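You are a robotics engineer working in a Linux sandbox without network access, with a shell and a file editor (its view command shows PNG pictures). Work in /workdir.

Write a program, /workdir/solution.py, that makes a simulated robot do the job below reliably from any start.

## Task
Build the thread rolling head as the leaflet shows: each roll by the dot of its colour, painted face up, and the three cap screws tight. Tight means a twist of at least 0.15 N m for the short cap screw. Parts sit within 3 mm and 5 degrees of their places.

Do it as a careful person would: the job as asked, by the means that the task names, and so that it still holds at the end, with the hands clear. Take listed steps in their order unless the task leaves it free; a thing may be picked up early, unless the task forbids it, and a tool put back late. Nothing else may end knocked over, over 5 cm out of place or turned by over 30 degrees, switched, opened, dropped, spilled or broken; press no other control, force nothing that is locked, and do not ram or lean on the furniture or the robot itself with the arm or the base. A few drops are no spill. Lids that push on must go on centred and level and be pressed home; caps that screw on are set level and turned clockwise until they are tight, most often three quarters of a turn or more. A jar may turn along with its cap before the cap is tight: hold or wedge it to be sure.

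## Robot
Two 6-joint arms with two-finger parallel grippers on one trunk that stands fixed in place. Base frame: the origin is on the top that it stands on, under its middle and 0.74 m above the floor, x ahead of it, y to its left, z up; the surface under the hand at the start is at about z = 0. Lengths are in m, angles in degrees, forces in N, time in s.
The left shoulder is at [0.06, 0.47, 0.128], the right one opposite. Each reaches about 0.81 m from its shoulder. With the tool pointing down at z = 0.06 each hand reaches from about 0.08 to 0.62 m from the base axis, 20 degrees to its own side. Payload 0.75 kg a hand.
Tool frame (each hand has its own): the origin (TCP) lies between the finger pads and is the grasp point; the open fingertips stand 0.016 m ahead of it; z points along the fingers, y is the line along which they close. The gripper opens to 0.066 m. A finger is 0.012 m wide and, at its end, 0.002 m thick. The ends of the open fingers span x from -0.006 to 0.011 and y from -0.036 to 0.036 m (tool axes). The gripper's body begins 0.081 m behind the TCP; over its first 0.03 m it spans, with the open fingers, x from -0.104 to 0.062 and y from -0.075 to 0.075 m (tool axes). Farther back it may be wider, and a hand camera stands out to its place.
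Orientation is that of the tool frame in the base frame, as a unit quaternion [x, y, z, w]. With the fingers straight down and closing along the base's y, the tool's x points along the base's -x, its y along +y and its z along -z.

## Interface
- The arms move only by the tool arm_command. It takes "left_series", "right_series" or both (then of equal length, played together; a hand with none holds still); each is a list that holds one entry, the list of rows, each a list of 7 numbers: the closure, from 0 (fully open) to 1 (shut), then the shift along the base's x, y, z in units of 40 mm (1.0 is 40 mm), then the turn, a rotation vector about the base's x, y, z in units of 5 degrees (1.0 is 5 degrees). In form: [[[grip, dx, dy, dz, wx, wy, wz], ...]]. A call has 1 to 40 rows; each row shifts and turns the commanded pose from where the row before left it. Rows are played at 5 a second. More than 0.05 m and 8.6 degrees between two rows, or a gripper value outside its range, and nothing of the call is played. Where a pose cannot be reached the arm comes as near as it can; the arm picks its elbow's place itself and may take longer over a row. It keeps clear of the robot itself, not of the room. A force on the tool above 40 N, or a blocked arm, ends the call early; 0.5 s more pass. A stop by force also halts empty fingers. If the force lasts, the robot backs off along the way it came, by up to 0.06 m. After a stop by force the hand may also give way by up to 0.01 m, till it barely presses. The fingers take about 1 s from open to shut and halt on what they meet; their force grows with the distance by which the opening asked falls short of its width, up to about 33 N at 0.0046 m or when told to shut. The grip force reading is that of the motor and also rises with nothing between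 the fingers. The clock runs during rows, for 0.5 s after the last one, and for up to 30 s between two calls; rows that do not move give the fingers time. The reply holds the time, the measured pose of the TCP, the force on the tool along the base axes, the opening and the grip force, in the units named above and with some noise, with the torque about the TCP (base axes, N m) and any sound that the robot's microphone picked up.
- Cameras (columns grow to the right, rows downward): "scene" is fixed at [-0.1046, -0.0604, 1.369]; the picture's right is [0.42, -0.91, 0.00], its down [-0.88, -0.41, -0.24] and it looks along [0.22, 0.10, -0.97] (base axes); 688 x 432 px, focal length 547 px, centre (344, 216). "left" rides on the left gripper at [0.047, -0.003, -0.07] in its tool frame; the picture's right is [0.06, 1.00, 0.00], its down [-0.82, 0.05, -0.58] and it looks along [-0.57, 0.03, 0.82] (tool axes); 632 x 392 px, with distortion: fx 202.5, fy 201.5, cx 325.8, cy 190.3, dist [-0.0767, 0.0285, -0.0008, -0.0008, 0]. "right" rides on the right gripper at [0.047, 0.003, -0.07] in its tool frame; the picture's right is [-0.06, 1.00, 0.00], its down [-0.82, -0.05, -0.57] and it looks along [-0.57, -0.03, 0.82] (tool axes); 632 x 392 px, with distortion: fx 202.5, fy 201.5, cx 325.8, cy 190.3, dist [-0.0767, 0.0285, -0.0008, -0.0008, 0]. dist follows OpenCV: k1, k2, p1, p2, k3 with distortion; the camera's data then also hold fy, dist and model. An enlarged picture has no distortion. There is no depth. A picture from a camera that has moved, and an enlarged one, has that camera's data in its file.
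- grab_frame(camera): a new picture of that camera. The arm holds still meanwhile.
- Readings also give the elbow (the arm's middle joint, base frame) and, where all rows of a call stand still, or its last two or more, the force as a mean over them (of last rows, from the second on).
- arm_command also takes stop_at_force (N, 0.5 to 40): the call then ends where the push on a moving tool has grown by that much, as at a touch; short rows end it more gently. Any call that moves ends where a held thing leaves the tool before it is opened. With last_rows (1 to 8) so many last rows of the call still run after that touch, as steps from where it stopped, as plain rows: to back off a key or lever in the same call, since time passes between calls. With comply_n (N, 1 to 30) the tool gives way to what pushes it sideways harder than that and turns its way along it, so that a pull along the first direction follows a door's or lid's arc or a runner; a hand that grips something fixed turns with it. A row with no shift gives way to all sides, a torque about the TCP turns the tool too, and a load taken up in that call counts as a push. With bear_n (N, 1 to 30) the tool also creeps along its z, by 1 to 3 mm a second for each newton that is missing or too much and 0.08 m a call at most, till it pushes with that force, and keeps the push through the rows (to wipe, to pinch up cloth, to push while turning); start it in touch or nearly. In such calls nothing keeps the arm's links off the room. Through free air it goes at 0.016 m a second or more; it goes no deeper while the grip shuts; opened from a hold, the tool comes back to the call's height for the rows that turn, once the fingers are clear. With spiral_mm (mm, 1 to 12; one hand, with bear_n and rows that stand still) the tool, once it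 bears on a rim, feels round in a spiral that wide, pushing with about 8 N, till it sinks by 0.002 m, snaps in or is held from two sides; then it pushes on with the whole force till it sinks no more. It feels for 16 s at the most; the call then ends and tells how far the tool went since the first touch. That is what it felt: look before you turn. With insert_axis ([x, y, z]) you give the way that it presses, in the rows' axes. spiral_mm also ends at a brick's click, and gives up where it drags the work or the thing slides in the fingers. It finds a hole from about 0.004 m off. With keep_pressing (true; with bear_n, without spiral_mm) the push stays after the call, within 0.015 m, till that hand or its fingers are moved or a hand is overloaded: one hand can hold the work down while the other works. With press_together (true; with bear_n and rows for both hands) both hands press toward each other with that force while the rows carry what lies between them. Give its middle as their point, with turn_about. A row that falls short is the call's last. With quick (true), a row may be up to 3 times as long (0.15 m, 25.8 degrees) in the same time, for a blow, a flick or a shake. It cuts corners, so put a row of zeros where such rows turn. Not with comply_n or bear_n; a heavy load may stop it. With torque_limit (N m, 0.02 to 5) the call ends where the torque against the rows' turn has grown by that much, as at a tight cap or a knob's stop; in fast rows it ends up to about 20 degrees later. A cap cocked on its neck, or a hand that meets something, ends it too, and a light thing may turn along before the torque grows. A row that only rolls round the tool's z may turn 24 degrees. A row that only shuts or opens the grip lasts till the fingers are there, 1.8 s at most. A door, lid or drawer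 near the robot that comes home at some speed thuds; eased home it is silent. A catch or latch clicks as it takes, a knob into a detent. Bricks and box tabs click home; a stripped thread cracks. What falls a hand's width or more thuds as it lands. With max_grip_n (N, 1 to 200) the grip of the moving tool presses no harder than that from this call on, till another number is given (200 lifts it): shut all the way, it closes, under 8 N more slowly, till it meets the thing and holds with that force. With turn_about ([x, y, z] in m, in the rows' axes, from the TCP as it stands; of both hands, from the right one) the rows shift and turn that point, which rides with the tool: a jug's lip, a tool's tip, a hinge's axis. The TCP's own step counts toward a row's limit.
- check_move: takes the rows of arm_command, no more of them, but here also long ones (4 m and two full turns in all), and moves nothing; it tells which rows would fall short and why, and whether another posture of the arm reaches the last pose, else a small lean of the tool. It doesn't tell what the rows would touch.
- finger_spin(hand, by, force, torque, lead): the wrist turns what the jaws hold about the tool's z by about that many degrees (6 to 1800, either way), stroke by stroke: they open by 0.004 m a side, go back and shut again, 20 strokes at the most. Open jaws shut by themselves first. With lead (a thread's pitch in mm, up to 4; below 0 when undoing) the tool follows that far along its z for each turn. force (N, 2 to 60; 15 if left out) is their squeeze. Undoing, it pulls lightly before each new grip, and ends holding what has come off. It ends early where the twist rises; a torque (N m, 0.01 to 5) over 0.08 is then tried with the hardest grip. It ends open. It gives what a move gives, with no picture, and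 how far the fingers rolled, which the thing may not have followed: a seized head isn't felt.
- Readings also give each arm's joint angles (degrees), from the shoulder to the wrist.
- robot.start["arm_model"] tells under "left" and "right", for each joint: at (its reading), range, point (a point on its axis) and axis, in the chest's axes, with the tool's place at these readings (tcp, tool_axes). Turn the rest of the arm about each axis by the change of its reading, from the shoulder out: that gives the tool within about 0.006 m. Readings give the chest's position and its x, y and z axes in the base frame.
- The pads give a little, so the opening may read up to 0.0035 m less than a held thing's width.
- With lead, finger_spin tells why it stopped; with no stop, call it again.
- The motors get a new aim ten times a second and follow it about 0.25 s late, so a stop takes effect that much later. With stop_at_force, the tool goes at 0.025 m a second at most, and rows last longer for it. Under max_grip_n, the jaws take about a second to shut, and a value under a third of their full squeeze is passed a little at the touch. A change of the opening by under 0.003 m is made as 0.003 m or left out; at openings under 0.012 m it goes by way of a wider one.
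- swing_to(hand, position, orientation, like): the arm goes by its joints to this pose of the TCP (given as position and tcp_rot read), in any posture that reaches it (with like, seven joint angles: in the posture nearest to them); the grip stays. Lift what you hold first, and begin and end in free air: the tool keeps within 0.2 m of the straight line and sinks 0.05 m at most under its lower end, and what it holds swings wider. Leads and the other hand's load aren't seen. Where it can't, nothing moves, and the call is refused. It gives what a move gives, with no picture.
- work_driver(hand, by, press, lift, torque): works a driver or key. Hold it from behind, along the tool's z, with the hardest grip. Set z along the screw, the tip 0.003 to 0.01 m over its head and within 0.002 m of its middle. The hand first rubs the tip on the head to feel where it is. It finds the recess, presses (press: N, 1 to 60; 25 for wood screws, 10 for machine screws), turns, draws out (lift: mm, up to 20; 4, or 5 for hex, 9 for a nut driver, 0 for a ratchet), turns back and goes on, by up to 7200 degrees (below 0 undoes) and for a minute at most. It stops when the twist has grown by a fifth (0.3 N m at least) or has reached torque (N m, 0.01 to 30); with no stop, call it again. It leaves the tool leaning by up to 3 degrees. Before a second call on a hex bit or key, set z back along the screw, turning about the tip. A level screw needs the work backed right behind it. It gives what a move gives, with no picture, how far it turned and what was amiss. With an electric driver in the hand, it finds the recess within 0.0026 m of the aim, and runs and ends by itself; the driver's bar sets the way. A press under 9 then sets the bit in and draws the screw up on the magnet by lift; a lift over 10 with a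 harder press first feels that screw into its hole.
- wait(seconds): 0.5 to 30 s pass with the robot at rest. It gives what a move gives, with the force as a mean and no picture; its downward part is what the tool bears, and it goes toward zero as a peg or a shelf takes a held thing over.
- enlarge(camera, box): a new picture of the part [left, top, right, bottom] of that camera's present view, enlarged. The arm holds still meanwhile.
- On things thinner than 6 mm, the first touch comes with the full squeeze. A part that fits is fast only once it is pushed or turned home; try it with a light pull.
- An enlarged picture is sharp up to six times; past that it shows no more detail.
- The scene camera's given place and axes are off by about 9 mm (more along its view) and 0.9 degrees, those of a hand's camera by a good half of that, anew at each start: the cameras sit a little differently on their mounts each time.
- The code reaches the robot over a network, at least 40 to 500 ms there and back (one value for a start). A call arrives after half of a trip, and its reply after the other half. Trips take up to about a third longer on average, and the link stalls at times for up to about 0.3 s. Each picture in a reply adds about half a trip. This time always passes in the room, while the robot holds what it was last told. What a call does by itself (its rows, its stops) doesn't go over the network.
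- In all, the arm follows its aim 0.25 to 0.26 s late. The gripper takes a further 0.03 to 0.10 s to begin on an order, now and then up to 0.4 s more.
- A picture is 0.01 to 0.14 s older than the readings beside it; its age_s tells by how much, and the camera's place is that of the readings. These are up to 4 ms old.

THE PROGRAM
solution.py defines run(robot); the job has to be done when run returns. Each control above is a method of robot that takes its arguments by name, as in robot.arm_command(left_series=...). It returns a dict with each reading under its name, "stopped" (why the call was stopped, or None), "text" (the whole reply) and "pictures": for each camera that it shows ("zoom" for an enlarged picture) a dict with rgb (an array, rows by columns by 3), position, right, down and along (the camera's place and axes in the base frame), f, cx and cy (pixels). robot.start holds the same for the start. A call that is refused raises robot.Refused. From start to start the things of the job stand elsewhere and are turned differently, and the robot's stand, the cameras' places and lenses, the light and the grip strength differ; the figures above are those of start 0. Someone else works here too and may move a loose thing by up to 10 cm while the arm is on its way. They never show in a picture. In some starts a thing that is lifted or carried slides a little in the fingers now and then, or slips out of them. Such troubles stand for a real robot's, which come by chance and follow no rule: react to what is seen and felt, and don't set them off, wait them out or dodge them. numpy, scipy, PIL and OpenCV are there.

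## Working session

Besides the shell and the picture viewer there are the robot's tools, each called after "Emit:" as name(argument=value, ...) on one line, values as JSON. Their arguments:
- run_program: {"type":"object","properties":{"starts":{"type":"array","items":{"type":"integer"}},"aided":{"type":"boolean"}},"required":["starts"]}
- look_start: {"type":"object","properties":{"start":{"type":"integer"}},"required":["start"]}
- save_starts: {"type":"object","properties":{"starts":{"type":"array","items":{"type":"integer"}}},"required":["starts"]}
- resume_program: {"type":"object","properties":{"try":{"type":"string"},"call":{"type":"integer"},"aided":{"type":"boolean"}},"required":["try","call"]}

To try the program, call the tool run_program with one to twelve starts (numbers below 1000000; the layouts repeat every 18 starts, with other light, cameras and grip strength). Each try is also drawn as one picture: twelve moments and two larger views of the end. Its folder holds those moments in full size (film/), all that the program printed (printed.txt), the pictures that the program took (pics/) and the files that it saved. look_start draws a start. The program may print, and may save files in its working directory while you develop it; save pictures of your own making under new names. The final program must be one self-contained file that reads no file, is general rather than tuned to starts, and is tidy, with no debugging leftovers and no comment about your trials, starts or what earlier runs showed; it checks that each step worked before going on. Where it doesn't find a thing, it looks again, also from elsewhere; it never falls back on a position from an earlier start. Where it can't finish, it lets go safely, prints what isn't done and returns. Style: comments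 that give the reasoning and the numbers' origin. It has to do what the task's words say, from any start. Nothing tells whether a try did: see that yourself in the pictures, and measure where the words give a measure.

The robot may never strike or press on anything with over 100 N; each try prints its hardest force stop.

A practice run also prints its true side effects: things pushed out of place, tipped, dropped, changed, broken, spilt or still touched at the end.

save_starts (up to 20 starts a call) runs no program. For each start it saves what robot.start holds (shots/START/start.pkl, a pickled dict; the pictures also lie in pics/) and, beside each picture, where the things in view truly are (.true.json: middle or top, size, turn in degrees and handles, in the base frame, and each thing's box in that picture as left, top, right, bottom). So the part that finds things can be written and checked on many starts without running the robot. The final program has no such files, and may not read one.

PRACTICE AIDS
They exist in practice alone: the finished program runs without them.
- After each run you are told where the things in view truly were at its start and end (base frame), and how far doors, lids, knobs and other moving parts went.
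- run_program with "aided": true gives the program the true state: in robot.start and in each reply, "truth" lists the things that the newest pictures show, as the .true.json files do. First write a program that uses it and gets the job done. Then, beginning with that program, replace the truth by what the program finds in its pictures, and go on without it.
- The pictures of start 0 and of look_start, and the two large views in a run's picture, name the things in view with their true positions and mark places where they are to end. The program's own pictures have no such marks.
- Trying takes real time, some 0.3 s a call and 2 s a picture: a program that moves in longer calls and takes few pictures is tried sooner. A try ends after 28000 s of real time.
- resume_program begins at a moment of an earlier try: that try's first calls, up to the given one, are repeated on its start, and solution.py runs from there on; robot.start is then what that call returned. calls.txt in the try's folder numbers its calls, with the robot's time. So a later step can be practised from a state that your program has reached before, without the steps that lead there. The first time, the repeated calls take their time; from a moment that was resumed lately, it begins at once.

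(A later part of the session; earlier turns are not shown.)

```bash
cd /workdir; ls -R runs/002_start2; cat runs/002_start2/calls.txt; cat > mont.py <<'EOF'
import sys, cv2, numpy as np
def mont(files,out,cols=2,scale=1.0):
    ims=[cv2.imread(f) for f in files]
    h=max(i.shape[0] for i in ims); w=max(i.shape[1] for i in ims)
    o=[]
    for f,i in zip(files,ims):
        c=np.zeros((h,w,3),np.uint8); c[:i.shape[0],:i.shape[1]]=i
        c=cv2.resize(c,None,fx=scale,fy=scale,interpolation=cv2.INTER_AREA if scale<1 else cv2.INTER_CUBIC)
        cv2.putText(c,f.split('/')[-1][:-4],(3,14),0,0.5,(0,0,255),1); o.append(c)
    while len(o)%cols: o.append(np.zeros_like(o[0]))
    cv2.imwrite(out,np.vstack([np.hstack(o[j:j+cols]) for j in range(0,len(o),cols)]))
if __name__=='__main__':
    mont(sys.argv[4:],sys.argv[1],int(sys.argv[2]),float(sys.argv[3]))
EOF
python3 mont.py v/a.png 2 1 runs/002_start2/pics/*zoom*.png
```

```text
runs/002_start2:
calls.txt
film
film.png
pics
printed.txt
solution.py

runs/002_start2/film:
00_0s.png
01_0s.png
02_0s.png
03_0s.png
04_0s.png
05_0s.png
06_1s.png
07_1s.png
08_1s.png
09_1s.png
10_1s.png
11_1s.png

runs/002_start2/pics:
000_left.json
000_left.png
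000_right.json
000_right.png
000_scene.json
000_scene.png
001_zoom.json
001_zoom.png
002_zoom.json
002_zoom.png
003_zoom.json
003_zoom.png
004_zoom.json
004_zoom.png
005_zoom.json
005_zoom.png
006_zoom.json
006_zoom.png
007_zoom.json
007_zoom.png
008_zoom.json
008_zoom.png
1 0.1 s enlarge
2 0.3 s enlarge
3 0.5 s enlarge
4 0.7 s enlarge
5 0.8 s enlarge
6 1.0 s enlarge
7 1.2 s enlarge
8 1.4 s enlarge
```

View /workdir/v/a.png

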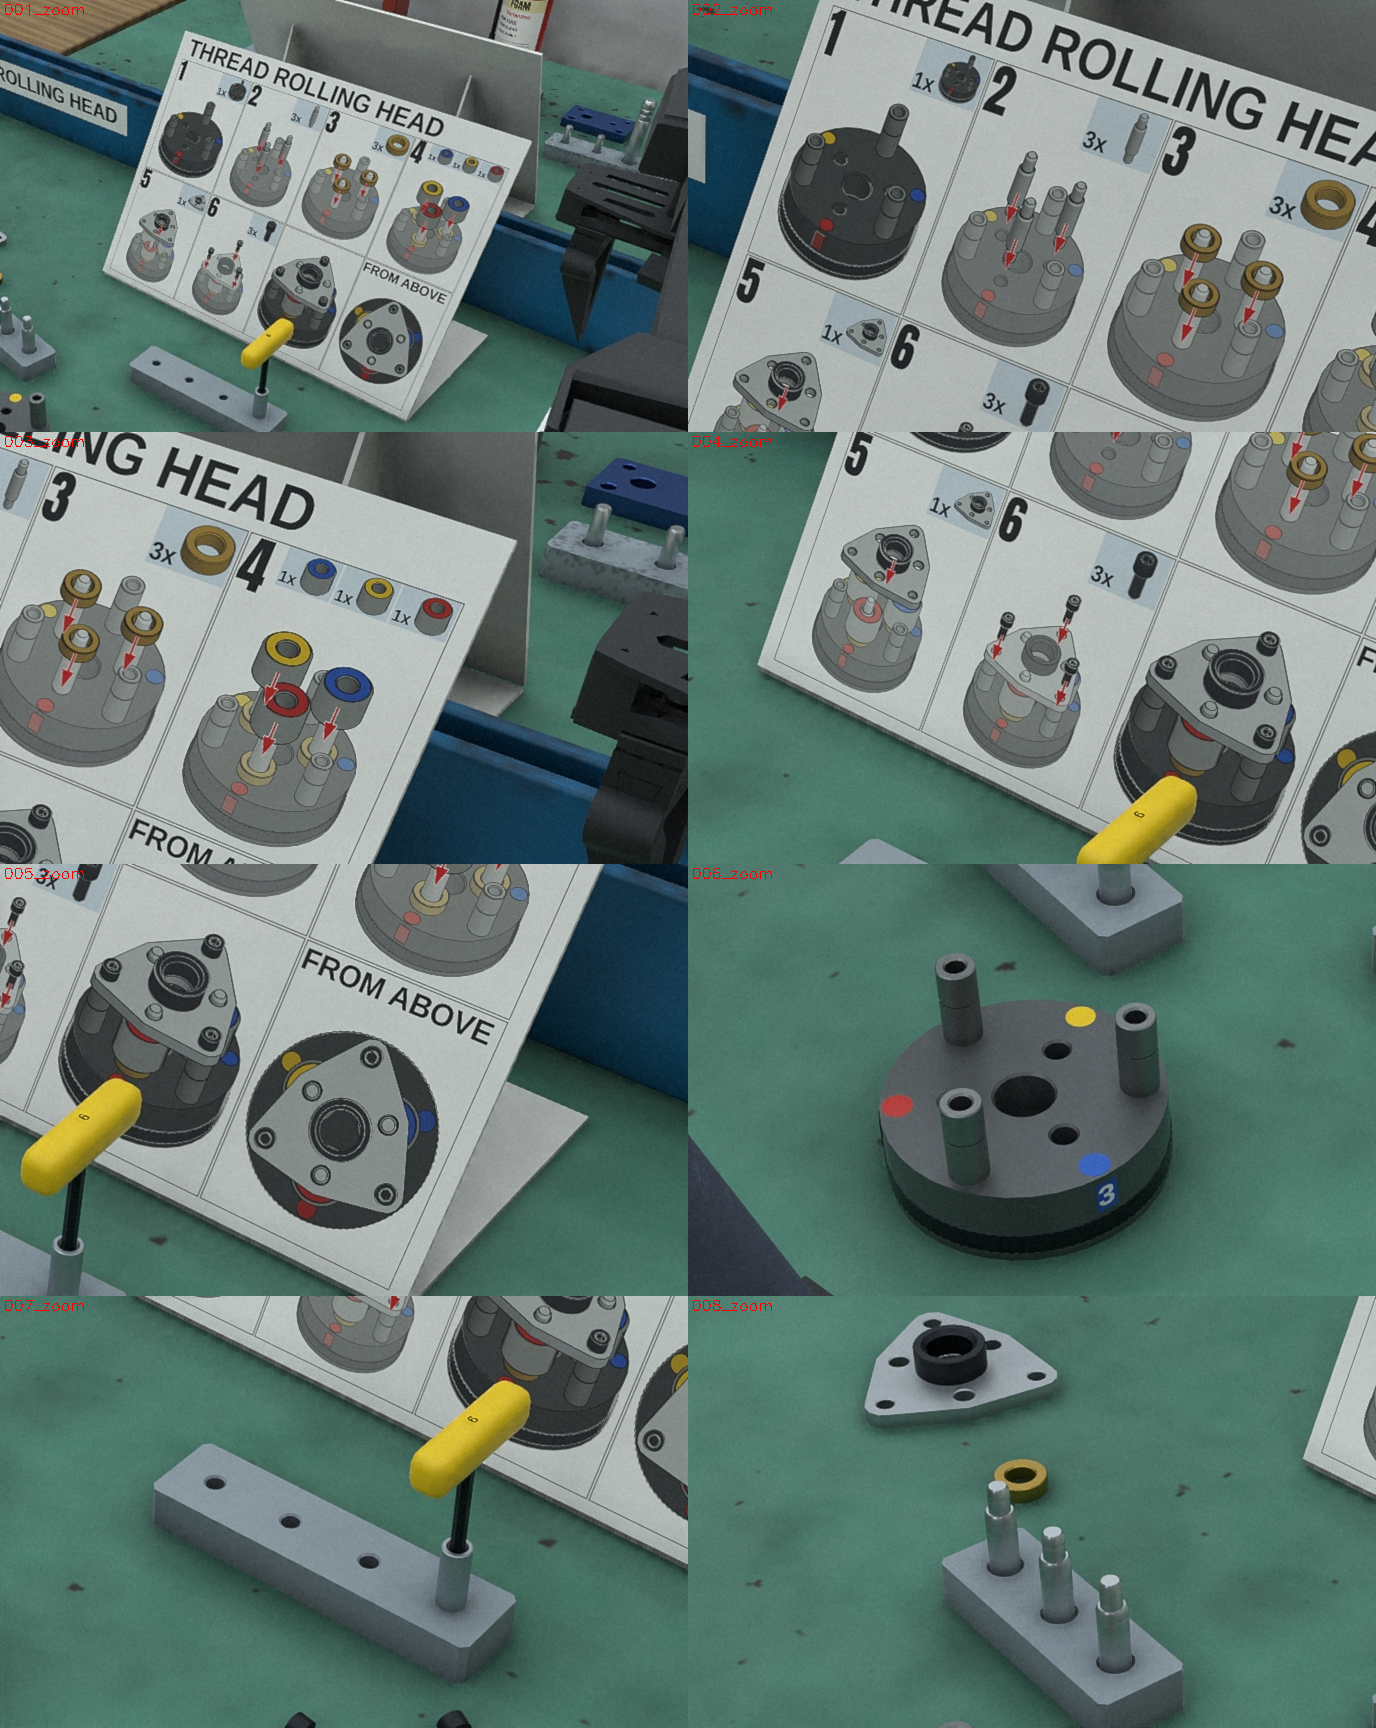

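```bash
cd /workdir; python3 -c "
import json
S={}
for i in range(18):
    for c in ['scene','left','right']:
        for t in json.load(open(f'shots/{i}/pics/000_{c}.true.json'))['things']:
            S.setdefault(t['name'],set()).add((tuple(t['size']),tuple(t['foot_top_z'])))
for k,v in S.items(): print(k,v)
"
cat > solution.py <<'EOF'
import numpy as np, os, time, pickle
from scipy.spatial.transform import Rotation as Ro
def run(robot):
    print(os.getcwd(), os.cpu_count())
    r=robot.enlarge(camera='scene',box=[535,95,635,165])
    print(r.keys())
    def show(r,h='left'):
        print(r['time_s'],r[h+'_position'],r[h+'_tcp_rot'],r[h+'_ft_force'],r[h+'_torque'],r[h+'_gripper_width'],r[h+'_finger_force'],r['stopped'],list(r['pictures']))
    t=time.time()
    r=robot.arm_command(left_series=[[[0,0,0,0,0,0,0]]*2]); print(r['text']); print(r.keys()); show(r); print(time.time()-t)
    r=robot.arm_command(left_series=[[[0,-0.025/.04/4,-0.026/.04/4,-0.12/.04/4,0,0,0]]*4]); show(r)
    r=robot.wait(seconds=1); show(r)
    r=robot.grab_frame(camera='left'); print(r['text']); print(r.keys())
    r=robot.enlarge(camera='left',box=[200,80,450,235]); print(r['text'], {k:v for k,v in r['pictures']['zoom'].items() if k!='rgb'})
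    r=robot.enlarge(camera='left',box=[0,0,632,392]); print(r['text'], {k:v for k,v in r['pictures']['zoom'].items() if k!='rgb'})
    for ax in range(3):
        for d in [1,1,1,1,1,1,-1,-1,-1,-1,-1,-1]:
            row=[0]*7; row[1+ax]=d*0.001/.04
            r=robot.arm_command(left_series=[[row]]); show(r)
    print(r.get('truth'))
EOF
```

```text
rolling head body {((0.112, 0.112, 0.069), (0.0, 0.069))}
roll spindle {((0.014, 0.014, 0.061), (0.005, 0.066))}
bronze thrust ring {((0.026, 0.025, 0.008), (0.0, 0.009))}
red thread roll {((0.036, 0.036, 0.026), (0.0, 0.026))}
yellow thread roll {((0.036, 0.036, 0.026), (0.0, 0.026))}
blue thread roll {((0.036, 0.036, 0.026), (0.0, 0.026))}
front plate {((0.099, 0.096, 0.022), (0.0, 0.022))}
short cap screw {((0.013, 0.013, 0.028), (0.005, 0.033)), ((0.013, 0.013, 0.028), (-0.003, 0.014)), ((0.013, 0.013, 0.028), (-0.005, 0.016))}
yellow hex key {((0.072, 0.018, 0.12), (0.005, 0.125))}
spindle block {((0.132, 0.044, 0.022), (0.0, 0.022))}
screw block {((0.176, 0.044, 0.055), (0.0, 0.055))}
```

Emit:
run_program(starts=[0], aided=true)

```text
start 0: the program ran to its end; ended at 40 s after 43 calls; force stops 0; side effects: none; picture: runs/003_start0/film.png
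truly, at the start (base frame, m): rolling head body middle [0.316, 0.064, 0.035], turned -87.0 degrees; roll spindle middle [0.425, 0.147, 0.036], turned -51.0 degrees; bronze thrust ring middle [0.194, 0.411, 0.004], turned -166.0 degrees; red thread roll middle [0.209, -0.097, 0.013], turned 80.0 degrees; roll spindle middle [0.452, 0.113, 0.036], turned -51.0 degrees; bronze thrust ring middle [0.491, 0.362, 0.004], turned -26.0 degrees; yellow thread roll middle [0.102, -0.143, 0.013], turned 123.0 degrees; roll spindle middle [0.48, 0.078, 0.036], turned -51.0 degrees; bronze thrust ring middle [0.33, 0.168, 0.004], turned 162.0 degrees; blue thread roll middle [0.329, -0.054, 0.013], turned 168.0 degrees; front plate middle [0.348, 0.453, 0.011], turned -18.0 degrees; short cap screw middle [0.412, -0.061, 0.019], turned -71.0 degrees; short cap screw middle [0.426, -0.103, 0.019], turned -71.0 degrees; short cap screw middle [0.333, -0.179, 0.005], turned -47.0 degrees; yellow hex key middle [0.454, -0.186, 0.065], turned 19.0 degrees; spindle block middle [0.452, 0.113, 0.011], turned -51.0 degrees
truly, at the end (base frame, m): rolling head body middle [0.316, 0.064, 0.035], turned -87.0 degrees; roll spindle middle [0.425, 0.147, 0.036], turned -51.0 degrees; bronze thrust ring middle [0.194, 0.411, 0.004], turned -166.0 degrees; red thread roll middle [0.209, -0.097, 0.013], turned 80.0 degrees; roll spindle middle [0.452, 0.113, 0.036], turned -51.0 degrees; bronze thrust ring middle [0.491, 0.362, 0.004], turned -26.0 degrees; yellow thread roll middle [0.102, -0.143, 0.013], turned 123.0 degrees; roll spindle middle [0.48, 0.078, 0.036], turned -51.0 degrees; bronze thrust ring middle [0.33, 0.168, 0.004], turned 162.0 degrees; blue thread roll middle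 [0.329, -0.054, 0.013], turned 168.0 degrees; front plate middle [0.348, 0.453, 0.011], turned -18.0 degrees; short cap screw middle [0.412, -0.061, 0.019], turned -71.0 degrees; short cap screw middle [0.426, -0.103, 0.019], turned -71.0 degrees; short cap screw middle [0.333, -0.179, 0.005], turned -47.0 degrees; spindle block middle [0.452, 0.113, 0.011], turned -51.0 degrees; yellow hex key middle [0.454, -0.186, 0.065], turned 19.0 degrees
9 [0.3154, 0.0665, 0.1383] [0.003, 1.0, 0.007, -0.003] [1.2, 0.2, 1.5] [0.09, 0.06, 0.0] 0.0661 0.0 None []
[{'name': 'rolling head body', 'centre': [0.316, 0.064, 0.035], 'size': [0.112, 0.112, 0.069], 'yaw': -87.0, 'tilt': 0, 'foot_top_z': [0.0, 0.069]}, {'name': 'roll spindle', 'centre': [0.425, 0.147, 0.036], 'size': [0.014, 0.014, 0.061], 'yaw': -51.0, 'tilt': 0, 'foot_top_z': [0.005, 0.066]}, {'name': 'bronze thrust ring', 'centre': [0.194, 0.411, 0.004], 'size': [0.026, 0.025, 0.008], 'yaw': -166.0, 'tilt': 0, 'foot_top_z': [0.0, 0.009]}, {'name': 'red thread roll', 'centre': [0.209, -0.097, 0.013], 'size': [0.036, 0.036, 0.026], 'yaw': 80.0, 'tilt': 0, 'foot_top_z': [0.0, 0.026]}, {'name': 'roll spindle', 'centre': [0.452, 0.113, 0.036], 'size': [0.014, 0.014, 0.061], 'yaw': -51.0, 'tilt': 0, 'foot_top_z': [0.005, 0.066]}, {'name': 'bronze thrust ring', 'centre': [0.491, 0.362, 0.004], 'size': [0.026, 0.025, 0.008], 'yaw': -26.0, 'tilt': 0, 'foot_top_z': [0.0, 0.009]}, {'name': 'yellow thread roll', 'centre': [0.102, -0.143, 0.013], 'size': [0.036, 0.036, 0.026], 'yaw': 123.0, 'tilt': 0, 'foot_top_z': [0.0, 0.026]}, {'name': 'roll spindle', 'centre': [0.48, 0.078, 0.036], 'size': [0.014, 0.014, 0.061], 'yaw': -51.0, 'tilt': 0, 'foot_top_z': [0.005, 0.066]}, {'name': 'bronze thrust ring', 'centre': [0.33, 0.168, 0.004], 'size':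 [0.026, 0.025, 0.008], 'yaw': 162.0, 'tilt': 0, 'foot_top_z': [0.0, 0.009]}, {'name': 'blue thread roll', 'centre': [0.329, -0.054, 0.013], 'size': [0.036, 0.036, 0.026], 'yaw': 168.0, 'tilt': 0, 'foot_top_z': [0.0, 0.026]}, {'name': 'front plate', 'centre': [0.348, 0.453, 0.011], 'size': [0.099, 0.096, 0.022], 'yaw': -18.0, 'tilt': 0, 'foot_top_z': [0.0, 0.022]}, {'name': 'short cap screw', 'centre': [0.412, -0.061, 0.019], 'size': [0.013, 0.013, 0.028], 'yaw': -71.0, 'tilt': 0, 'foot_top_z': [0.005, 0.033]}, {'name': 'short cap screw', 'centre': [0.426, -0.103, 0.019], 'size': [0.013, 0.013, 0.028], 'yaw': -71.0, 'tilt': 0, 'foot_top_z': [0.005, 0.033]}, {'name': 'short cap screw', 'centre': [0.333, -0.179, 0.005], 'size': [0.013, 0.013, 0.028], 'yaw': -47.0, 'tilt': 81, 'foot_top_z': [-0.005, 0.016]}, {'name': 'spindle block', 'centre': [0.452, 0.113, 0.011], 'size': [0.132, 0.044, 0.022], 'yaw': -51.0, 'tilt': 0, 'foot_top_z': [0.0, 0.022]}, {'name': 'yellow hex key', 'centre': [0.454, -0.186, 0.065], 'size': [0.072, 0.018, 0.12], 'yaw': 19.0, 'tilt': 0, 'foot_top_z': [0.005, 0.125], 'handles': [[0.454, -0.186, 0.115]]}]
```

```bash
cd /workdir; d=$(ls -d runs/* | tail -1); echo $d; cat $d/printed.txt | cut -c1-400; ls $d/pics | wc -l;  ls $d/pics | head -30
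```

```text
runs/003_start0
/workdir/runs/003_start0 2
dict_keys(['stopped', 'text', '6.17 times; it has an f, cx and cy of its own', 'truth', 'pictures'])
time_s: 1.4
left_position: [0.3409, 0.0906, 0.2565]
left_tcp_rot: [0.002, 1.0, 0.008, -0.004]
left_ft_force: [1.1, -1.5, 1.3]
left_mean force: [0.49, -0.51, 0.7]
left_torque: [0.06, 0.12, 0.0]
left_gripper_width: 0.0661
left_finger_force: 0.0
left_joint angles: [53.5, 26.9, 0.0, 46.1, -0.1, 108.0, 53.2]
left_elbow: [0.1721, 0.3181, 0.3689]
right_position: [0.2861, -0.2071, 0.2957]
right_tcp_rot: [-0.003, 1.0, -0.005, -0.004]
right_ft_force: [0.7, -0.1, 1.9]
right_mean force: [0.44, 0.42, 0.84]
right_torque: [-0.09, 0.07, -0.03]
right_gripper_width: 0.0661
right_finger_force: 0.1
right_joint angles: [49.3, -0.5, 0.0, 77.6, 0.1, 103.7, 49.0]
right_elbow: [0.0969, -0.4272, 0.4289]
left joints allow a turn about the tool's z of: [220.0, -120.0]
chest position: [-0.0, -0.0001, 0.1281]
chest axes: [[1.0, 0.0, 0.0], [0.0, 1.0, 0.0], [0.0, 0.0, 1.0]]
dict_keys(['stopped', 'text', 'time_s', 'left_position', 'left_tcp_rot', 'left_ft_force', 'left_mean force', 'left_torque', 'left_gripper_width', 'left_finger_force', 'left_joint angles', 'left_elbow', 'right_position', 'right_tcp_rot', 'right_ft_force', 'right_mean force', 'right_torque', 'right_gripper_width', 'right_finger_force', 'right_joint angles', 'right_elbow', "left joints allow a turn a
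1.4 [0.3409, 0.0906, 0.2565] [0.002, 1.0, 0.008, -0.004] [1.1, -1.5, 1.3] [0.06, 0.12, 0.0] 0.0661 0.0 None []
0.9197571277618408
2.9 [0.3139, 0.0652, 0.1405] [0.004, 1.0, 0.004, -0.002] [1.2, -2.0, 1.5] [0.04, 0.09, 0.0] 0.0661 0.1 None []
4.7 [0.3139, 0.0655, 0.1395] [0.004, 1.0, 0.004, -0.002] [1.0, -2.0, 1.5] [0.09, 0.1, 0.01] 0.0661 0.1 None []
taken
dict_keys(['stopped', 'text', 'taken', 'truth', 'pictures'])
2.41 times; it has an f, cx and cy of its own {'position': array([0.2667, 0.0624, 0.2096]), 'right': array([-0.0527,  0.9985,  0.0098]), 'down': array([0.8194, 0.0376, 0.5721]), 'along': array([ 0.5709,  0.0381, -0.8202]), 'f': 487.1, 'cx': 317.3, 'cy': 277.7, 'age_s': 0.035}
0.94 times; it has an f, cx and cy of its own {'position': array([0.2667, 0.0624, 0.2096]), 'right': array([-0.0527,  0.9985,  0.0099]), 'down': array([0.8194, 0.0375, 0.572 ]), 'along': array([ 0.5708,  0.0382, -0.8202]), 'f': 190.3, 'cx': 322.0, 'cy': 188.2, 'age_s': 0.03}
6.7 [0.3138, 0.0656, 0.1392] [0.004, 1.0, 0.005, -0.002] [-1.5, 1.1, 0.1] [0.01, 0.03, 0.01] 0.0661 0.0 None []
7.6 [0.3151, 0.0664, 0.139] [0.002, 1.0, 0.005, -0.002] [-1.5, 1.6, 0.3] [-0.02, 0.04, -0.01] 0.0661 0.1 None []
8.6 [0.3154, 0.0666, 0.1384] [0.003, 1.0, 0.005, -0.002] [-1.5, 4.1, -0.8] [-0.07, 0.0, -0.01] 0.0661 0.1 None []
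9.5 [0.3166, 0.0673, 0.1382] [0.002, 1.0, 0.006, -0.002] [-3.3, 3.8, -1.2] [-0.11, -0.04, 0.04] 0.0661 0.0 None []
10.5 [0.3173, 0.0666, 0.1376] [0.003, 1.0, 0.006, -0.003] [-3.4, 5.4, -1.6] [-0.13, -0.05, -0.01] 0.0661 0.0 None []
11.4 [0.3188, 0.0667, 0.1381] [0.002, 1.0, 0.006, -0.003] [-3.6, 5.1, -1.0] [-0.12, -0.03, -0.04] 0.0661 0.0 None []
12.4 [0.319, 0.0665, 0.1381] [0.002, 1.0, 0.006, -0.003] [-2.5, 4.3, -1.1] [-0.11, -0.04, 0.01] 0.0661 0.1 None []
13.3 [0.319, 0.0665, 0.1381] [0.002, 1.0, 0.006, -0.003] [-1.3, 2.0, -0.2] [-0.05, 0.02, -0.01] 0.0661 0.1 None []
14.3 [0.3189, 0.0664, 0.1381] [0.003, 1.0, 0.006, -0.003] [1.2, -1.8, 0.5] [0.03, 0.05, 0.02] 0.0661 0.2 None []
15.2 [0.3178, 0.0657, 0.1376] [0.003, 1.0, 0.006, -0.003] [1.1, -2.8, 1.9] [0.01, 0.05, 0.01] 0.0661 0.0 None []
16.2 [0.317, 0.0667, 0.1362] [0.003, 1.0, 0.008, -0.004] [2.4, -3.0, 2.0] [0.08, 0.06, -0.01] 0.0661 0.1 None []
17.1 [0.3163, 0.0662, 0.1363] [0.003, 1.0, 0.009, -0.004] [2.0, -3.6, 1.1] [0.08, 0.03, -0.04] 0.0661 0.1 None []
18.1 [0.3157, 0.0668, 0.1347] [0.003, 1.0, 0.01, -0.004] [2.6, -3.6, 1.0] [0.11, 0.09, -0.02] 0.0661 0.0 None []
19.0 [0.3153, 0.0676, 0.1334] [0.003, 1.0, 0.011, -0.005] [3.1, -4.7, 0.9] [0.14, 0.08, -0.03] 0.0661 0.0 None []
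20.0 [0.3149, 0.0683, 0.1317] [0.003, 1.0, 0.011, -0.005] [3.7, -5.0, 2.1] [0.09, 0.06, 0.04] 0.0661 0.0 None []
21.0 [0.3143, 0.0688, 0.1307] [0.003, 1.0, 0.013, -0.006] [3.7, -5.5, 0.8] [0.08, 0.07, 0.01] 0.0661 0.1 None []
21.9 [0.3149, 0.07, 0.129] [0.002, 1.0, 0.013, -0.007] [4.4, -5.5, 1.0] [0.09, 0.07, 0.0] 0.0661 0.0 None []
22.9 [0.3145, 0.0705, 0.1294] [0.002, 1.0, 0.013, -0.007] [3.0, -6.5, 0.9] [0.08, 0.09, 0.02] 0.0661 0.1 None []
23.8 [0.3145, 0.0706, 0.1295] [0.002, 1.0, 0.013, -0.007] [1.5, -2.6, -0.6] [0.03, 0.02, 0.04] 0.0661 0.1 None []
24.8 [0.3145, 0.0706, 0.1297] [0.002, 1.0, 0.013, -0.007] [1.3, -2.2, -0.1] [-0.04, 0.04, 0.04] 0.0661 0.1 None []
25.7 [0.3145, 0.0706, 0.1299] [0.002, 1.0, 0.013, -0.006] [1.3, -0.8, -0.5] [-0.01, -0.01, -0.01] 0.0661 0.0 None []
26.7 [0.3146, 0.0703, 0.1306] [0.002, 1.0, 0.012, -0.006] [-1.0, 1.4, -2.2] [-0.07, -0.02, -0.04] 0.0661 0.0 None []
27.6 [0.3151, 0.0697, 0.1318] [0.002, 1.0, 0.011, -0.005] [-1.4, 2.8, -1.3] [-0.11, -0.06, -0.01] 0.0661 0.0 None []
28.6 [0.3149, 0.069, 0.1326] [0.002, 1.0, 0.011, -0.004] [-2.4, 3.4, -2.4] [-0.09, -0.01, 0.02] 0.0661 0.1 None []
29.5 [0.3149, 0.0683, 0.134] [0.002, 1.0, 0.01, -0.004] [-1.7, 3.2, -2.4] [-0.11, -0.02, 0.0] 0.0661 0.1 None []
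30.5 [0.3146, 0.0686, 0.1343] [0.002, 1.0, 0.011, -0.005] [-2.3, 3.2, -1.3] [-0.12, -0.04, 0.02] 0.0661 0.0 None []
31.4 [0.3147, 0.0685, 0.1356] [0.002, 1.0, 0.011, -0.005] [-2.7, 3.6, -2.4] [-0.11, -0.04, 0.05] 0.0661 0.0 None []
32.4 [0.3148, 0.0684, 0.1359] [0.002, 1.0, 0.011, -0.004] [-0.8, 2.2, -2.1] [-0.12, -0.04, 0.04] 0.0661 0.0 None []
33.3 [0.3143, 0.0686, 0.1367] [0.002, 1.0, 0.011, -0.005] [-2.1, 2.4, -1.3] [-0.07, -0.07, -0.02] 0.0661 0.1 None []
34.3 [0.3143, 0.0685, 0.1375] [0.003, 1.0, 0.011, -0.005] [-0.8, 2.1, -3.3] [-0.14, -0.03, -0.02] 0.0661 0.1 None []
35.2 [0.3147, 0.068, 0.1384] [0.003, 1.0, 0.01, -0.004] [-2.9, 2.4, -2.3] [-0.11, -0.08, 0.01] 0.0661 0.0 None []
36.2 [0.3148, 0.0679, 0.1386] [0.003, 1.0, 0.01, -0.004] [-0.9, 0.8, -0.2] [-0.03, 0.0, 0.02] 0.0661 0.1 None []
37.1 [0.3148, 0.0678, 0.1387] [0.003, 1.0, 0.01, -0.004] [-0.1, 0.2, -1.3] [0.1, 0.05, 0.01] 0.0661 0.1 None []
38.0 [0.3149, 0.0673, 0.1387] [0.003, 1.0, 0.009, -0.003] [-0.1, -1.0, 0.4] [0.07, 0.08, 0.01] 0.0661 0.0 None []
39.0 [0.3153, 0.0667, 0.1384] [0.003, 1.0, 0.007, -0.003] [1.6, -3.1, 1.0] [0.13, 0.07, 0.0] 0.0661 0.0 None []
39.9 [0.3154, 0.0665, 0.1383] [0.003, 1.0, 0.007, -0.003] [1.2, 0.2, 1.5] [0.09, 0.06, 0.0] 0.0661 0.0 None []
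[{'name': 'rolling head body', 'centre': [0.316, 0.064, 0.035], 'size': [0.112, 0.112, 0.069], 'yaw': -87.0, 'tilt': 0, 'foot_top_z': [0.0, 0.069]}, {'name': 'roll spindle', 'centre': [0.425, 0.147, 0.036], 'size': [0.014, 0.014, 0.061], 'yaw': -51.0, 'tilt': 0, 'foot_top_z': [0.005, 0.066]}, {'name': 'bronze thrust ring', 'centre': [0.194, 0.411, 0.004], 'size': [0.026, 0.025, 0.008], 'yaw': -166
14
000_left.json
000_left.png
000_right.json
000_right.png
000_scene.json
000_scene.png
001_zoom.json
001_zoom.png
005_left.json
005_left.png
006_zoom.json
006_zoom.png
008_zoom.json
008_zoom.png
```

```bash
cd /workdir; cat runs/003_start0/calls.txt | head -10; python3 mont.py v/a.png 2 1 runs/003_start0/pics/00[1-9]*.png
```

```text
1 0.1 s enlarge
2 1.4 s arm_command
3 2.9 s arm_command
4 4.7 s wait
5 4.9 s grab_frame
6 5.3 s enlarge
7 5.6 s enlarge
8 6.7 s arm_command
9 7.6 s arm_command
10 8.6 s arm_command
```

View /workdir/v/a.png

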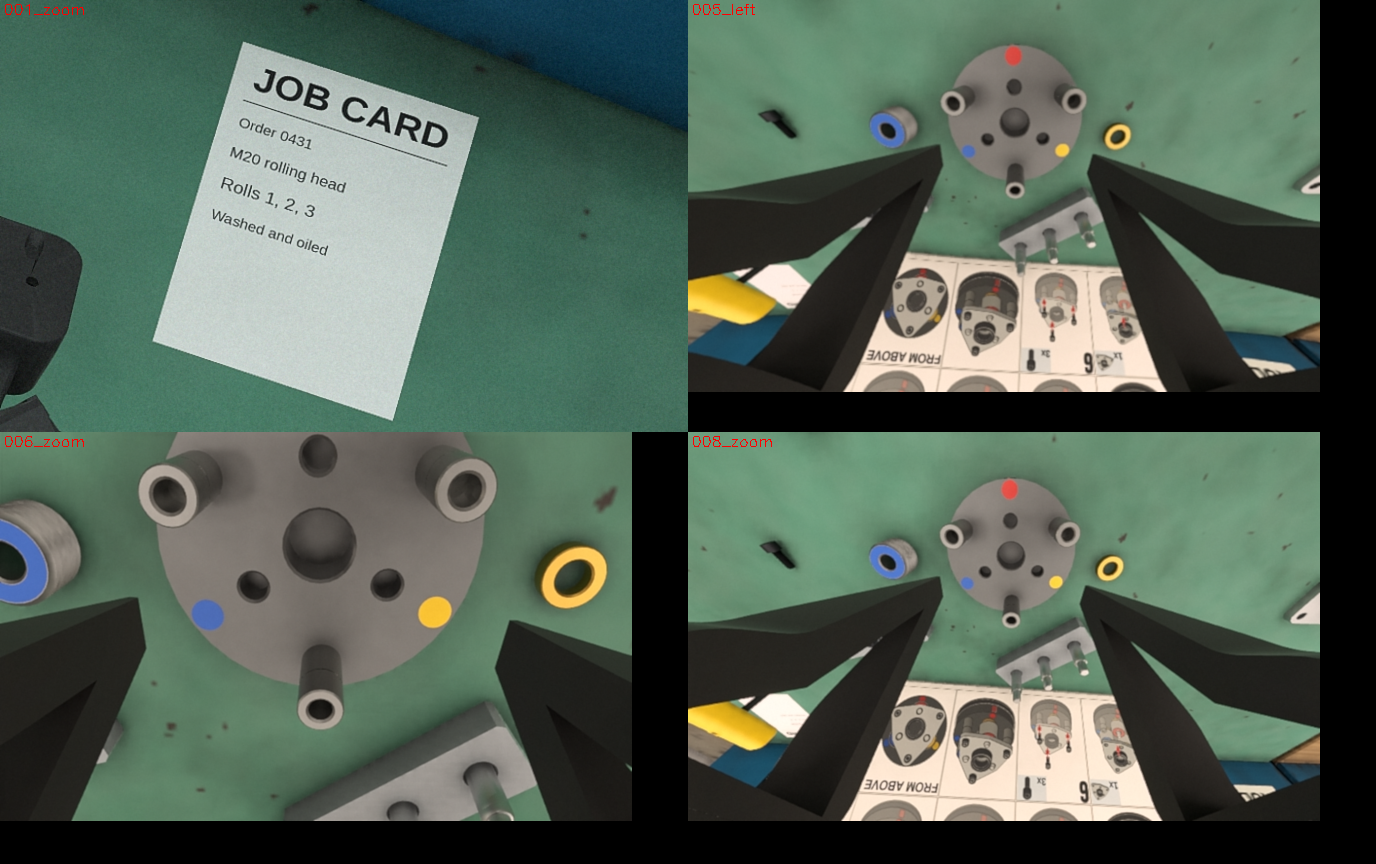

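View /workdir/runs/003_start0/film.png

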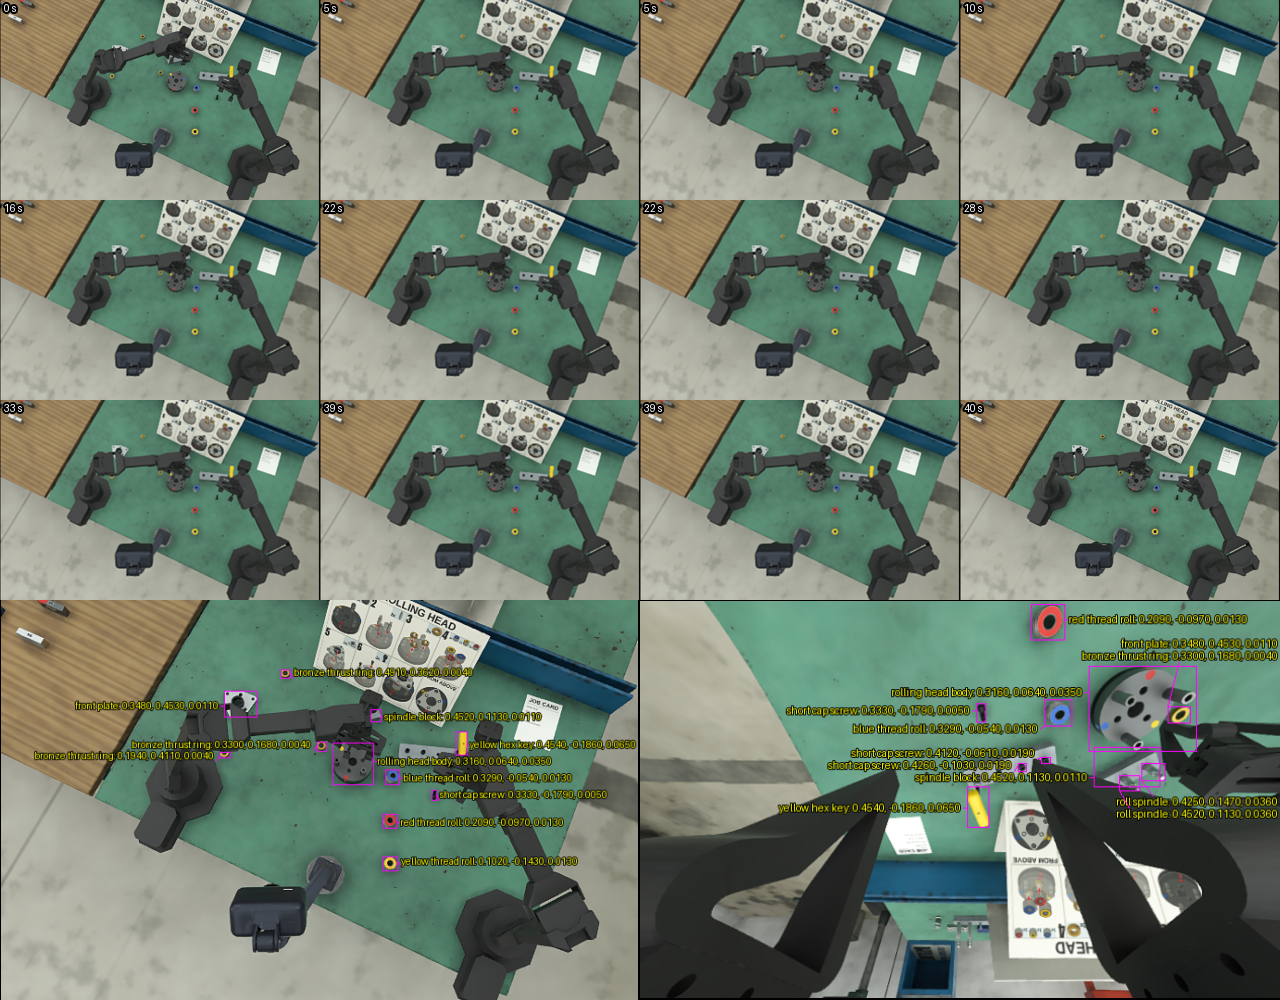

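```bash
cd /workdir; cat > dev.py <<'EOF'
"""development helpers: logging wrapper + simple motion"""
import numpy as np, pickle, time
from scipy.spatial.transform import Rotation as Ro
class Log:
    def __init__(s,robot):
        s.r=robot; s.start=robot.start; s.Refused=robot.Refused; s.log=[('start',{},s.strip(robot.start),None)]; s.tag=None
    def strip(s,r):
        o={k:v for k,v in r.items() if k!='pictures'}
        o['pictures']={c:{k:v for k,v in p.items() if k!='rgb'} for c,p in r.get('pictures',{}).items()}
        return o
    def __getattr__(s,n):
        f=getattr(s.r,n)
        def g(**kw):
            t=time.time(); r=f(**kw); o=s.strip(r); o['real']=time.time()-t
            s.log.append((n,kw,o,s.tag)); return r
        return g
    def save(s): pickle.dump(s.log,open('log.pkl','wb'))
class Kin:
    def __init__(s,start,h):
        m=start['arm_model'][h]; ix=[0,1,3,4,5,6]
        s.q0=np.radians(np.array(m['at'])[ix]); s.P=np.array(m['point'])[ix]+np.array(start['chest position']); s.A=np.array(m['axis'])[ix]
        s.A/=np.linalg.norm(s.A,axis=1)[:,None]
        s.p0=np.array(m['tcp'])+np.array(start['chest position']); s.R0=Ro.from_matrix(np.array(m['tool_axes']).T).as_matrix()
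    def fk(s,q,jac=False):
        R=np.eye(3); t=np.zeros(3); ax=[]; pt=[]
        for i in range(6):
            ax.append(R@s.A[i]); pt.append(R@s.P[i]+t)
            Ri=Ro.from_rotvec(s.A[i]*(q[i]-s.q0[i])).as_matrix()
            t=R@(s.P[i]-Ri@s.P[i])+t; R=R@Ri
        p=R@s.p0+t; R=R@s.R0
        if not jac: return p,R
        ax=np.array(ax); pt=np.array(pt)
        return p,R,np.vstack([np.cross(ax,p-pt).T,ax.T]),pt
    def ik(s,p,R,q):
        q=q.copy()
        for i in range(30):
            pp,RR,J,_=s.fk(q,True)
            e=np.r_[p-pp,Ro.from_matrix(R@RR.T).as_rotvec()]
            d=np.linalg.solve(J.T@J+1e-7*np.eye(6),J.T@e); q+=d*min(1,0.4/max(abs(d).max(),1e-9))
            if abs(e).max()<1e-7: break
        return q
def qof(r,h): return np.radians(np.array(r[h+'_joint angles'])[[0,1,3,4,5,6]])
def pose(r,h): return np.array(r[h+'_position']),Ro.from_quat(r[h+'_tcp_rot']).as_matrix()
DOWN=np.diag([-1.,1,-1])
def rz(a): return Ro.from_euler('z',a,degrees=True).as_matrix()
def rot(ax,a): return Ro.from_rotvec(np.radians(a)*np.array(ax,float)/np.linalg.norm(ax)).as_matrix()
class Arm:
    def __init__(s,robot,h):
        s.r=robot; s.h=h; s.k=Kin(robot.start,h); s.p,s.R=pose(robot.start,h); s.g=0; s.last=robot.start
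    def rows(s,poses):
        o=[]
        for p,R in poses:
            o.append([s.g]+list((p-s.p)/.04)+list(np.degrees(Ro.from_matrix(R@s.R.T).as_rotvec())/5)); s.p,s.R=p,R
        return o
    def play(s,poses,**kw):
        rows=s.rows(poses)
        for i in range(0,len(rows),40):
            s.last=s.r.arm_command(**{s.h+'_series':[[[float(x) for x in r] for r in rows[i:i+40]]]},**kw)
        return s.last
    def go(s,p,R=None,step=.03,**kw):
        R=s.R if R is None else R; p=np.array(p,float)
        w=Ro.from_matrix(R@s.R.T).as_rotvec()
        n=int(max(np.linalg.norm(p-s.p)/step,np.degrees(np.linalg.norm(w))/8))+1
        return s.play([(s.p+(p-s.p)*k/n,Ro.from_rotvec(w*k/n).as_matrix()@s.R) for k in range(1,n+1)],**kw)
    def zoom(s,P,half,cam=None):
        """zoom on world point P (by readings) with half width in m"""
        p,R=pose(s.last,s.h); sg=1 if s.h=='left' else -1
        c=p+R@np.array([.047,-.003*sg,-.07]); ax=np.array([[.06*sg,1,0],[-.82,.05*sg,-.575],[-.57,.03*sg,.82]])@R.T
        v=ax@(np.array(P)-c); x,y=v[:2]/v[2]; r2=x*x+y*y; k=1-.0767*r2+.0285*r2*r2
        u,w=325.8+202.5*x*k,190.3+201.5*y*k; hh=max(202.5*half/v[2],33)
        b=[max(0,u-hh*1.61),max(0,w-hh),min(632,u+hh*1.61),min(392,w+hh)]
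        return s.r.enlarge(camera=s.h,box=[int(x) for x in b])
EOF
cat > solution.py <<'EOF'
import sys; sys.path.insert(0,'/workdir')
from dev import *
def run(robot):
    robot=Log(robot)
    try: main(robot)
    finally: robot.save()
def main(robot):
    T={}
    for t in robot.start['truth']: T.setdefault(t['name'],[]).append(np.array(t['centre']))
    B=T['rolling head body'][0]
    L=Arm(robot,'left'); Rr=Arm(robot,'right')
    L.go([B[0],B[1],.15],DOWN)
    q0=L.k.ik(L.p,L.R,qof(L.last,'left'))
    for j in range(6):
        robot.tag=('hyst',j)
        a=0
        for d in [1.5,-.25,-.25,-.25,-.25,-.25,-.25,-.25,-.25,-1,.25,.25,.25,.25,.25,.25,.25,.25,-.5]:
            a+=d*(1 if j<3 else 2); q=q0.copy(); q[j]+=np.radians(a)
            L.play([L.k.fk(q)])
    robot.tag='cal'
    for A,other in ((L,Rr),(Rr,L)):
        for yaw,tx,ty,z,dx,dy in [(0,0,0,.12,0,0),(0,0,0,.2,0,0),(-50,0,0,.12,0,0),(-100,0,0,.12,0,0),(0,0,0,.12,0,0),(50,0,0,.12,0,0),(100,0,0,.12,0,0),(0,25,0,.12,0,0),(0,-25,0,.12,0,0),(0,0,25,.12,0,0),(0,0,-25,.12,0,0),(0,0,0,.2,-.1,0),(0,0,0,.2,0,.15),(0,0,0,.2,0,-.1),(0,0,0,.25,0.05,0)]:
            R=rot([1,0,0],tx)@rot([0,1,0],ty)@rz(yaw)@DOWN
            A.go([B[0]+dx,B[1]+dy,z],R); A.go(A.p)
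            A.zoom(B,.075)
        A.go([.3,.3 if A is L else -.3,.25],DOWN)
EOF
```

```text
(no output)
```

Emit:
run_program(starts=[14,13], aided=true)

```text
start 14: the program ran to its end; ended at 210 s after 207 calls; force stops 0; side effects: none; picture: runs/004_start14/film.png
truly, at the start (base frame, m): rolling head body middle [0.266, 0.051, 0.035], turned -91.0 degrees; roll spindle middle [0.329, 0.248, 0.036], turned -92.0 degrees; bronze thrust ring middle [0.176, 0.256, 0.004], turned -154.0 degrees; red thread roll middle [0.254, -0.145, 0.013], turned -64.0 degrees; roll spindle middle [0.328, 0.204, 0.036], turned -92.0 degrees; bronze thrust ring middle [0.092, 0.289, 0.004], turned 24.0 degrees; yellow thread roll middle [0.148, -0.1, 0.013], turned 147.0 degrees; roll spindle middle [0.326, 0.16, 0.036], turned -92.0 degrees; bronze thrust ring middle [0.264, 0.347, 0.004], turned -11.0 degrees; blue thread roll middle [0.229, -0.056, 0.013], turned 126.0 degrees; front plate middle [0.386, 0.374, 0.011], turned -180.0 degrees; short cap screw middle [0.426, 0.126, 0.005], turned 2.0 degrees; short cap screw middle [0.38, 0.028, 0.005], turned -27.0 degrees; short cap screw middle [0.493, -0.022, 0.005], turned -12.0 degrees; yellow hex key middle [0.37, -0.196, 0.065], turned 0.0 degrees; spindle block middle [0.328, 0.204, 0.011], turned -92.0 degrees
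truly, at the end (base frame, m): rolling head body middle [0.265, 0.043, 0.035], turned -83.0 degrees; roll spindle middle [0.329, 0.248, 0.036], turned -92.0 degrees; bronze thrust ring middle [0.176, 0.256, 0.004], turned -154.0 degrees; red thread roll middle [0.254, -0.145, 0.013], turned -64.0 degrees; roll spindle middle [0.328, 0.204, 0.036], turned -92.0 degrees; bronze thrust ring middle [0.092, 0.289, 0.004], turned 24.0 degrees; yellow thread roll middle [0.148, -0.1, 0.013], turned 147.0 degrees; roll spindle middle [0.326, 0.16, 0.036], turned -92.0 degrees; bronze thrust ring middle [0.264, 0.347, 0.004], turned -11.0 degrees; blue thread roll middle [0.229, -0.056, 0.013], turned 126.0 degrees; front plate middle [0.386, 0.374, 0.011], turned -180.0 degrees; short cap screw middle [0.426, 0.126, 0.005], turned 2.0 degrees; short cap screw middle [0.38, 0.028, 0.005], turned -27.0 degrees; short cap screw middle [0.493, -0.022, 0.005], turned -12.0 degrees; yellow hex key middle [0.37, -0.196, 0.065], turned 0.0 degrees; spindle block middle [0.328, 0.204, 0.011], turned -92.0 degrees

start 13: the program crashed; ended at 185 s after 200 calls; force stops 0; side effects: rh body is still touched; picture: runs/004_start13/film.png
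truly, at the start (base frame, m): rolling head body middle [0.244, 0.086, 0.035], turned -97.0 degrees; roll spindle middle [0.45, 0.256, 0.036], turned -112.0 degrees; bronze thrust ring middle [0.229, 0.393, 0.004], turned -173.0 degrees; red thread roll middle [0.189, -0.104, 0.013], turned 158.0 degrees; roll spindle middle [0.433, 0.215, 0.036], turned -112.0 degrees; bronze thrust ring middle [0.368, 0.075, 0.004], turned -85.0 degrees; yellow thread roll middle [0.237, -0.221, 0.013], turned 57.0 degrees; roll spindle middle [0.416, 0.174, 0.036], turned -112.0 degrees; bronze thrust ring middle [0.281, 0.263, 0.004], turned 76.0 degrees; blue thread roll middle [0.226, -0.024, 0.013], turned -75.0 degrees; front plate middle [0.295, 0.52, 0.011], turned 21.0 degrees; short cap screw middle [0.462, -0.071, 0.005], turned -4.0 degrees; short cap screw middle [0.432, -0.018, 0.005], turned 94.0 degrees; short cap screw middle [0.448, -0.241, 0.005], turned -10.0 degrees; yellow hex key middle [0.35, -0.201, 0.065], turned -2.0 degrees; spindle block middle [0.433, 0.215, 0.011], turned -112.0 degrees
truly, at the end (base frame, m): rolling head body middle [0.23, 0.12, 0.035], turned -92.0 degrees; roll spindle middle [0.45, 0.256, 0.036], turned -112.0 degrees; bronze thrust ring middle [0.229, 0.393, 0.004], turned -173.0 degrees; red thread roll middle [0.189, -0.104, 0.013], turned 158.0 degrees; roll spindle middle [0.433, 0.215, 0.036], turned -112.0 degrees; bronze thrust ring middle [0.368, 0.075, 0.004], turned -85.0 degrees; yellow thread roll middle [0.237, -0.221, 0.013], turned 57.0 degrees; roll spindle middle [0.416, 0.174, 0.036], turned -112.0 degrees; bronze thrust ring middle [0.281, 0.263, 0.004], turned 76.0 degrees; blue thread roll middle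 [0.226, -0.024, 0.013], turned -75.0 degrees; front plate middle [0.295, 0.52, 0.011], turned 21.0 degrees; short cap screw middle [0.462, -0.071, 0.005], turned -4.0 degrees; short cap screw middle [0.432, -0.018, 0.005], turned 94.0 degrees; short cap screw middle [0.448, -0.241, 0.005], turned -10.0 degrees; spindle block middle [0.433, 0.215, 0.011], turned -112.0 degrees; screw block middle [0.352, -0.135, 0.028], turned -92.0 degrees
Traceback (most recent call last):
  File "solution.py", line 5, in run
    try: main(robot)
         ~~~~^^^^^^^
  File "solution.py", line 25, in main
    A.zoom(B,.075)
    ~~~~~~^^^^^^^^
  File "/workdir/dev.py", line 72, in zoom
    return s.r.enlarge(camera=s.h,box=[int(x) for x in b])
           ~~~~~~~~~~~^^^^^^^^^^^^^^^^^^^^^^^^^^^^^^^^^^^^
  File "/workdir/dev.py", line 14, in g
    t=time.time(); r=f(**kw); o=s.strip(r); o['real']=time.time()-t
                     ~^^^^^^
Refused: -942 is not a number from 0 to 632
```

```bash
cd /workdir; ls runs; d=$(ls -d runs/* | tail -1); echo $d; ls $d; cat $d/printed.txt | cut -c1-400
```

```text
002_start2
003_start0
004_start13
004_start14
runs/004_start14
calls.txt
film
film.png
log.pkl
pics
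printed.txt
solution.py
```

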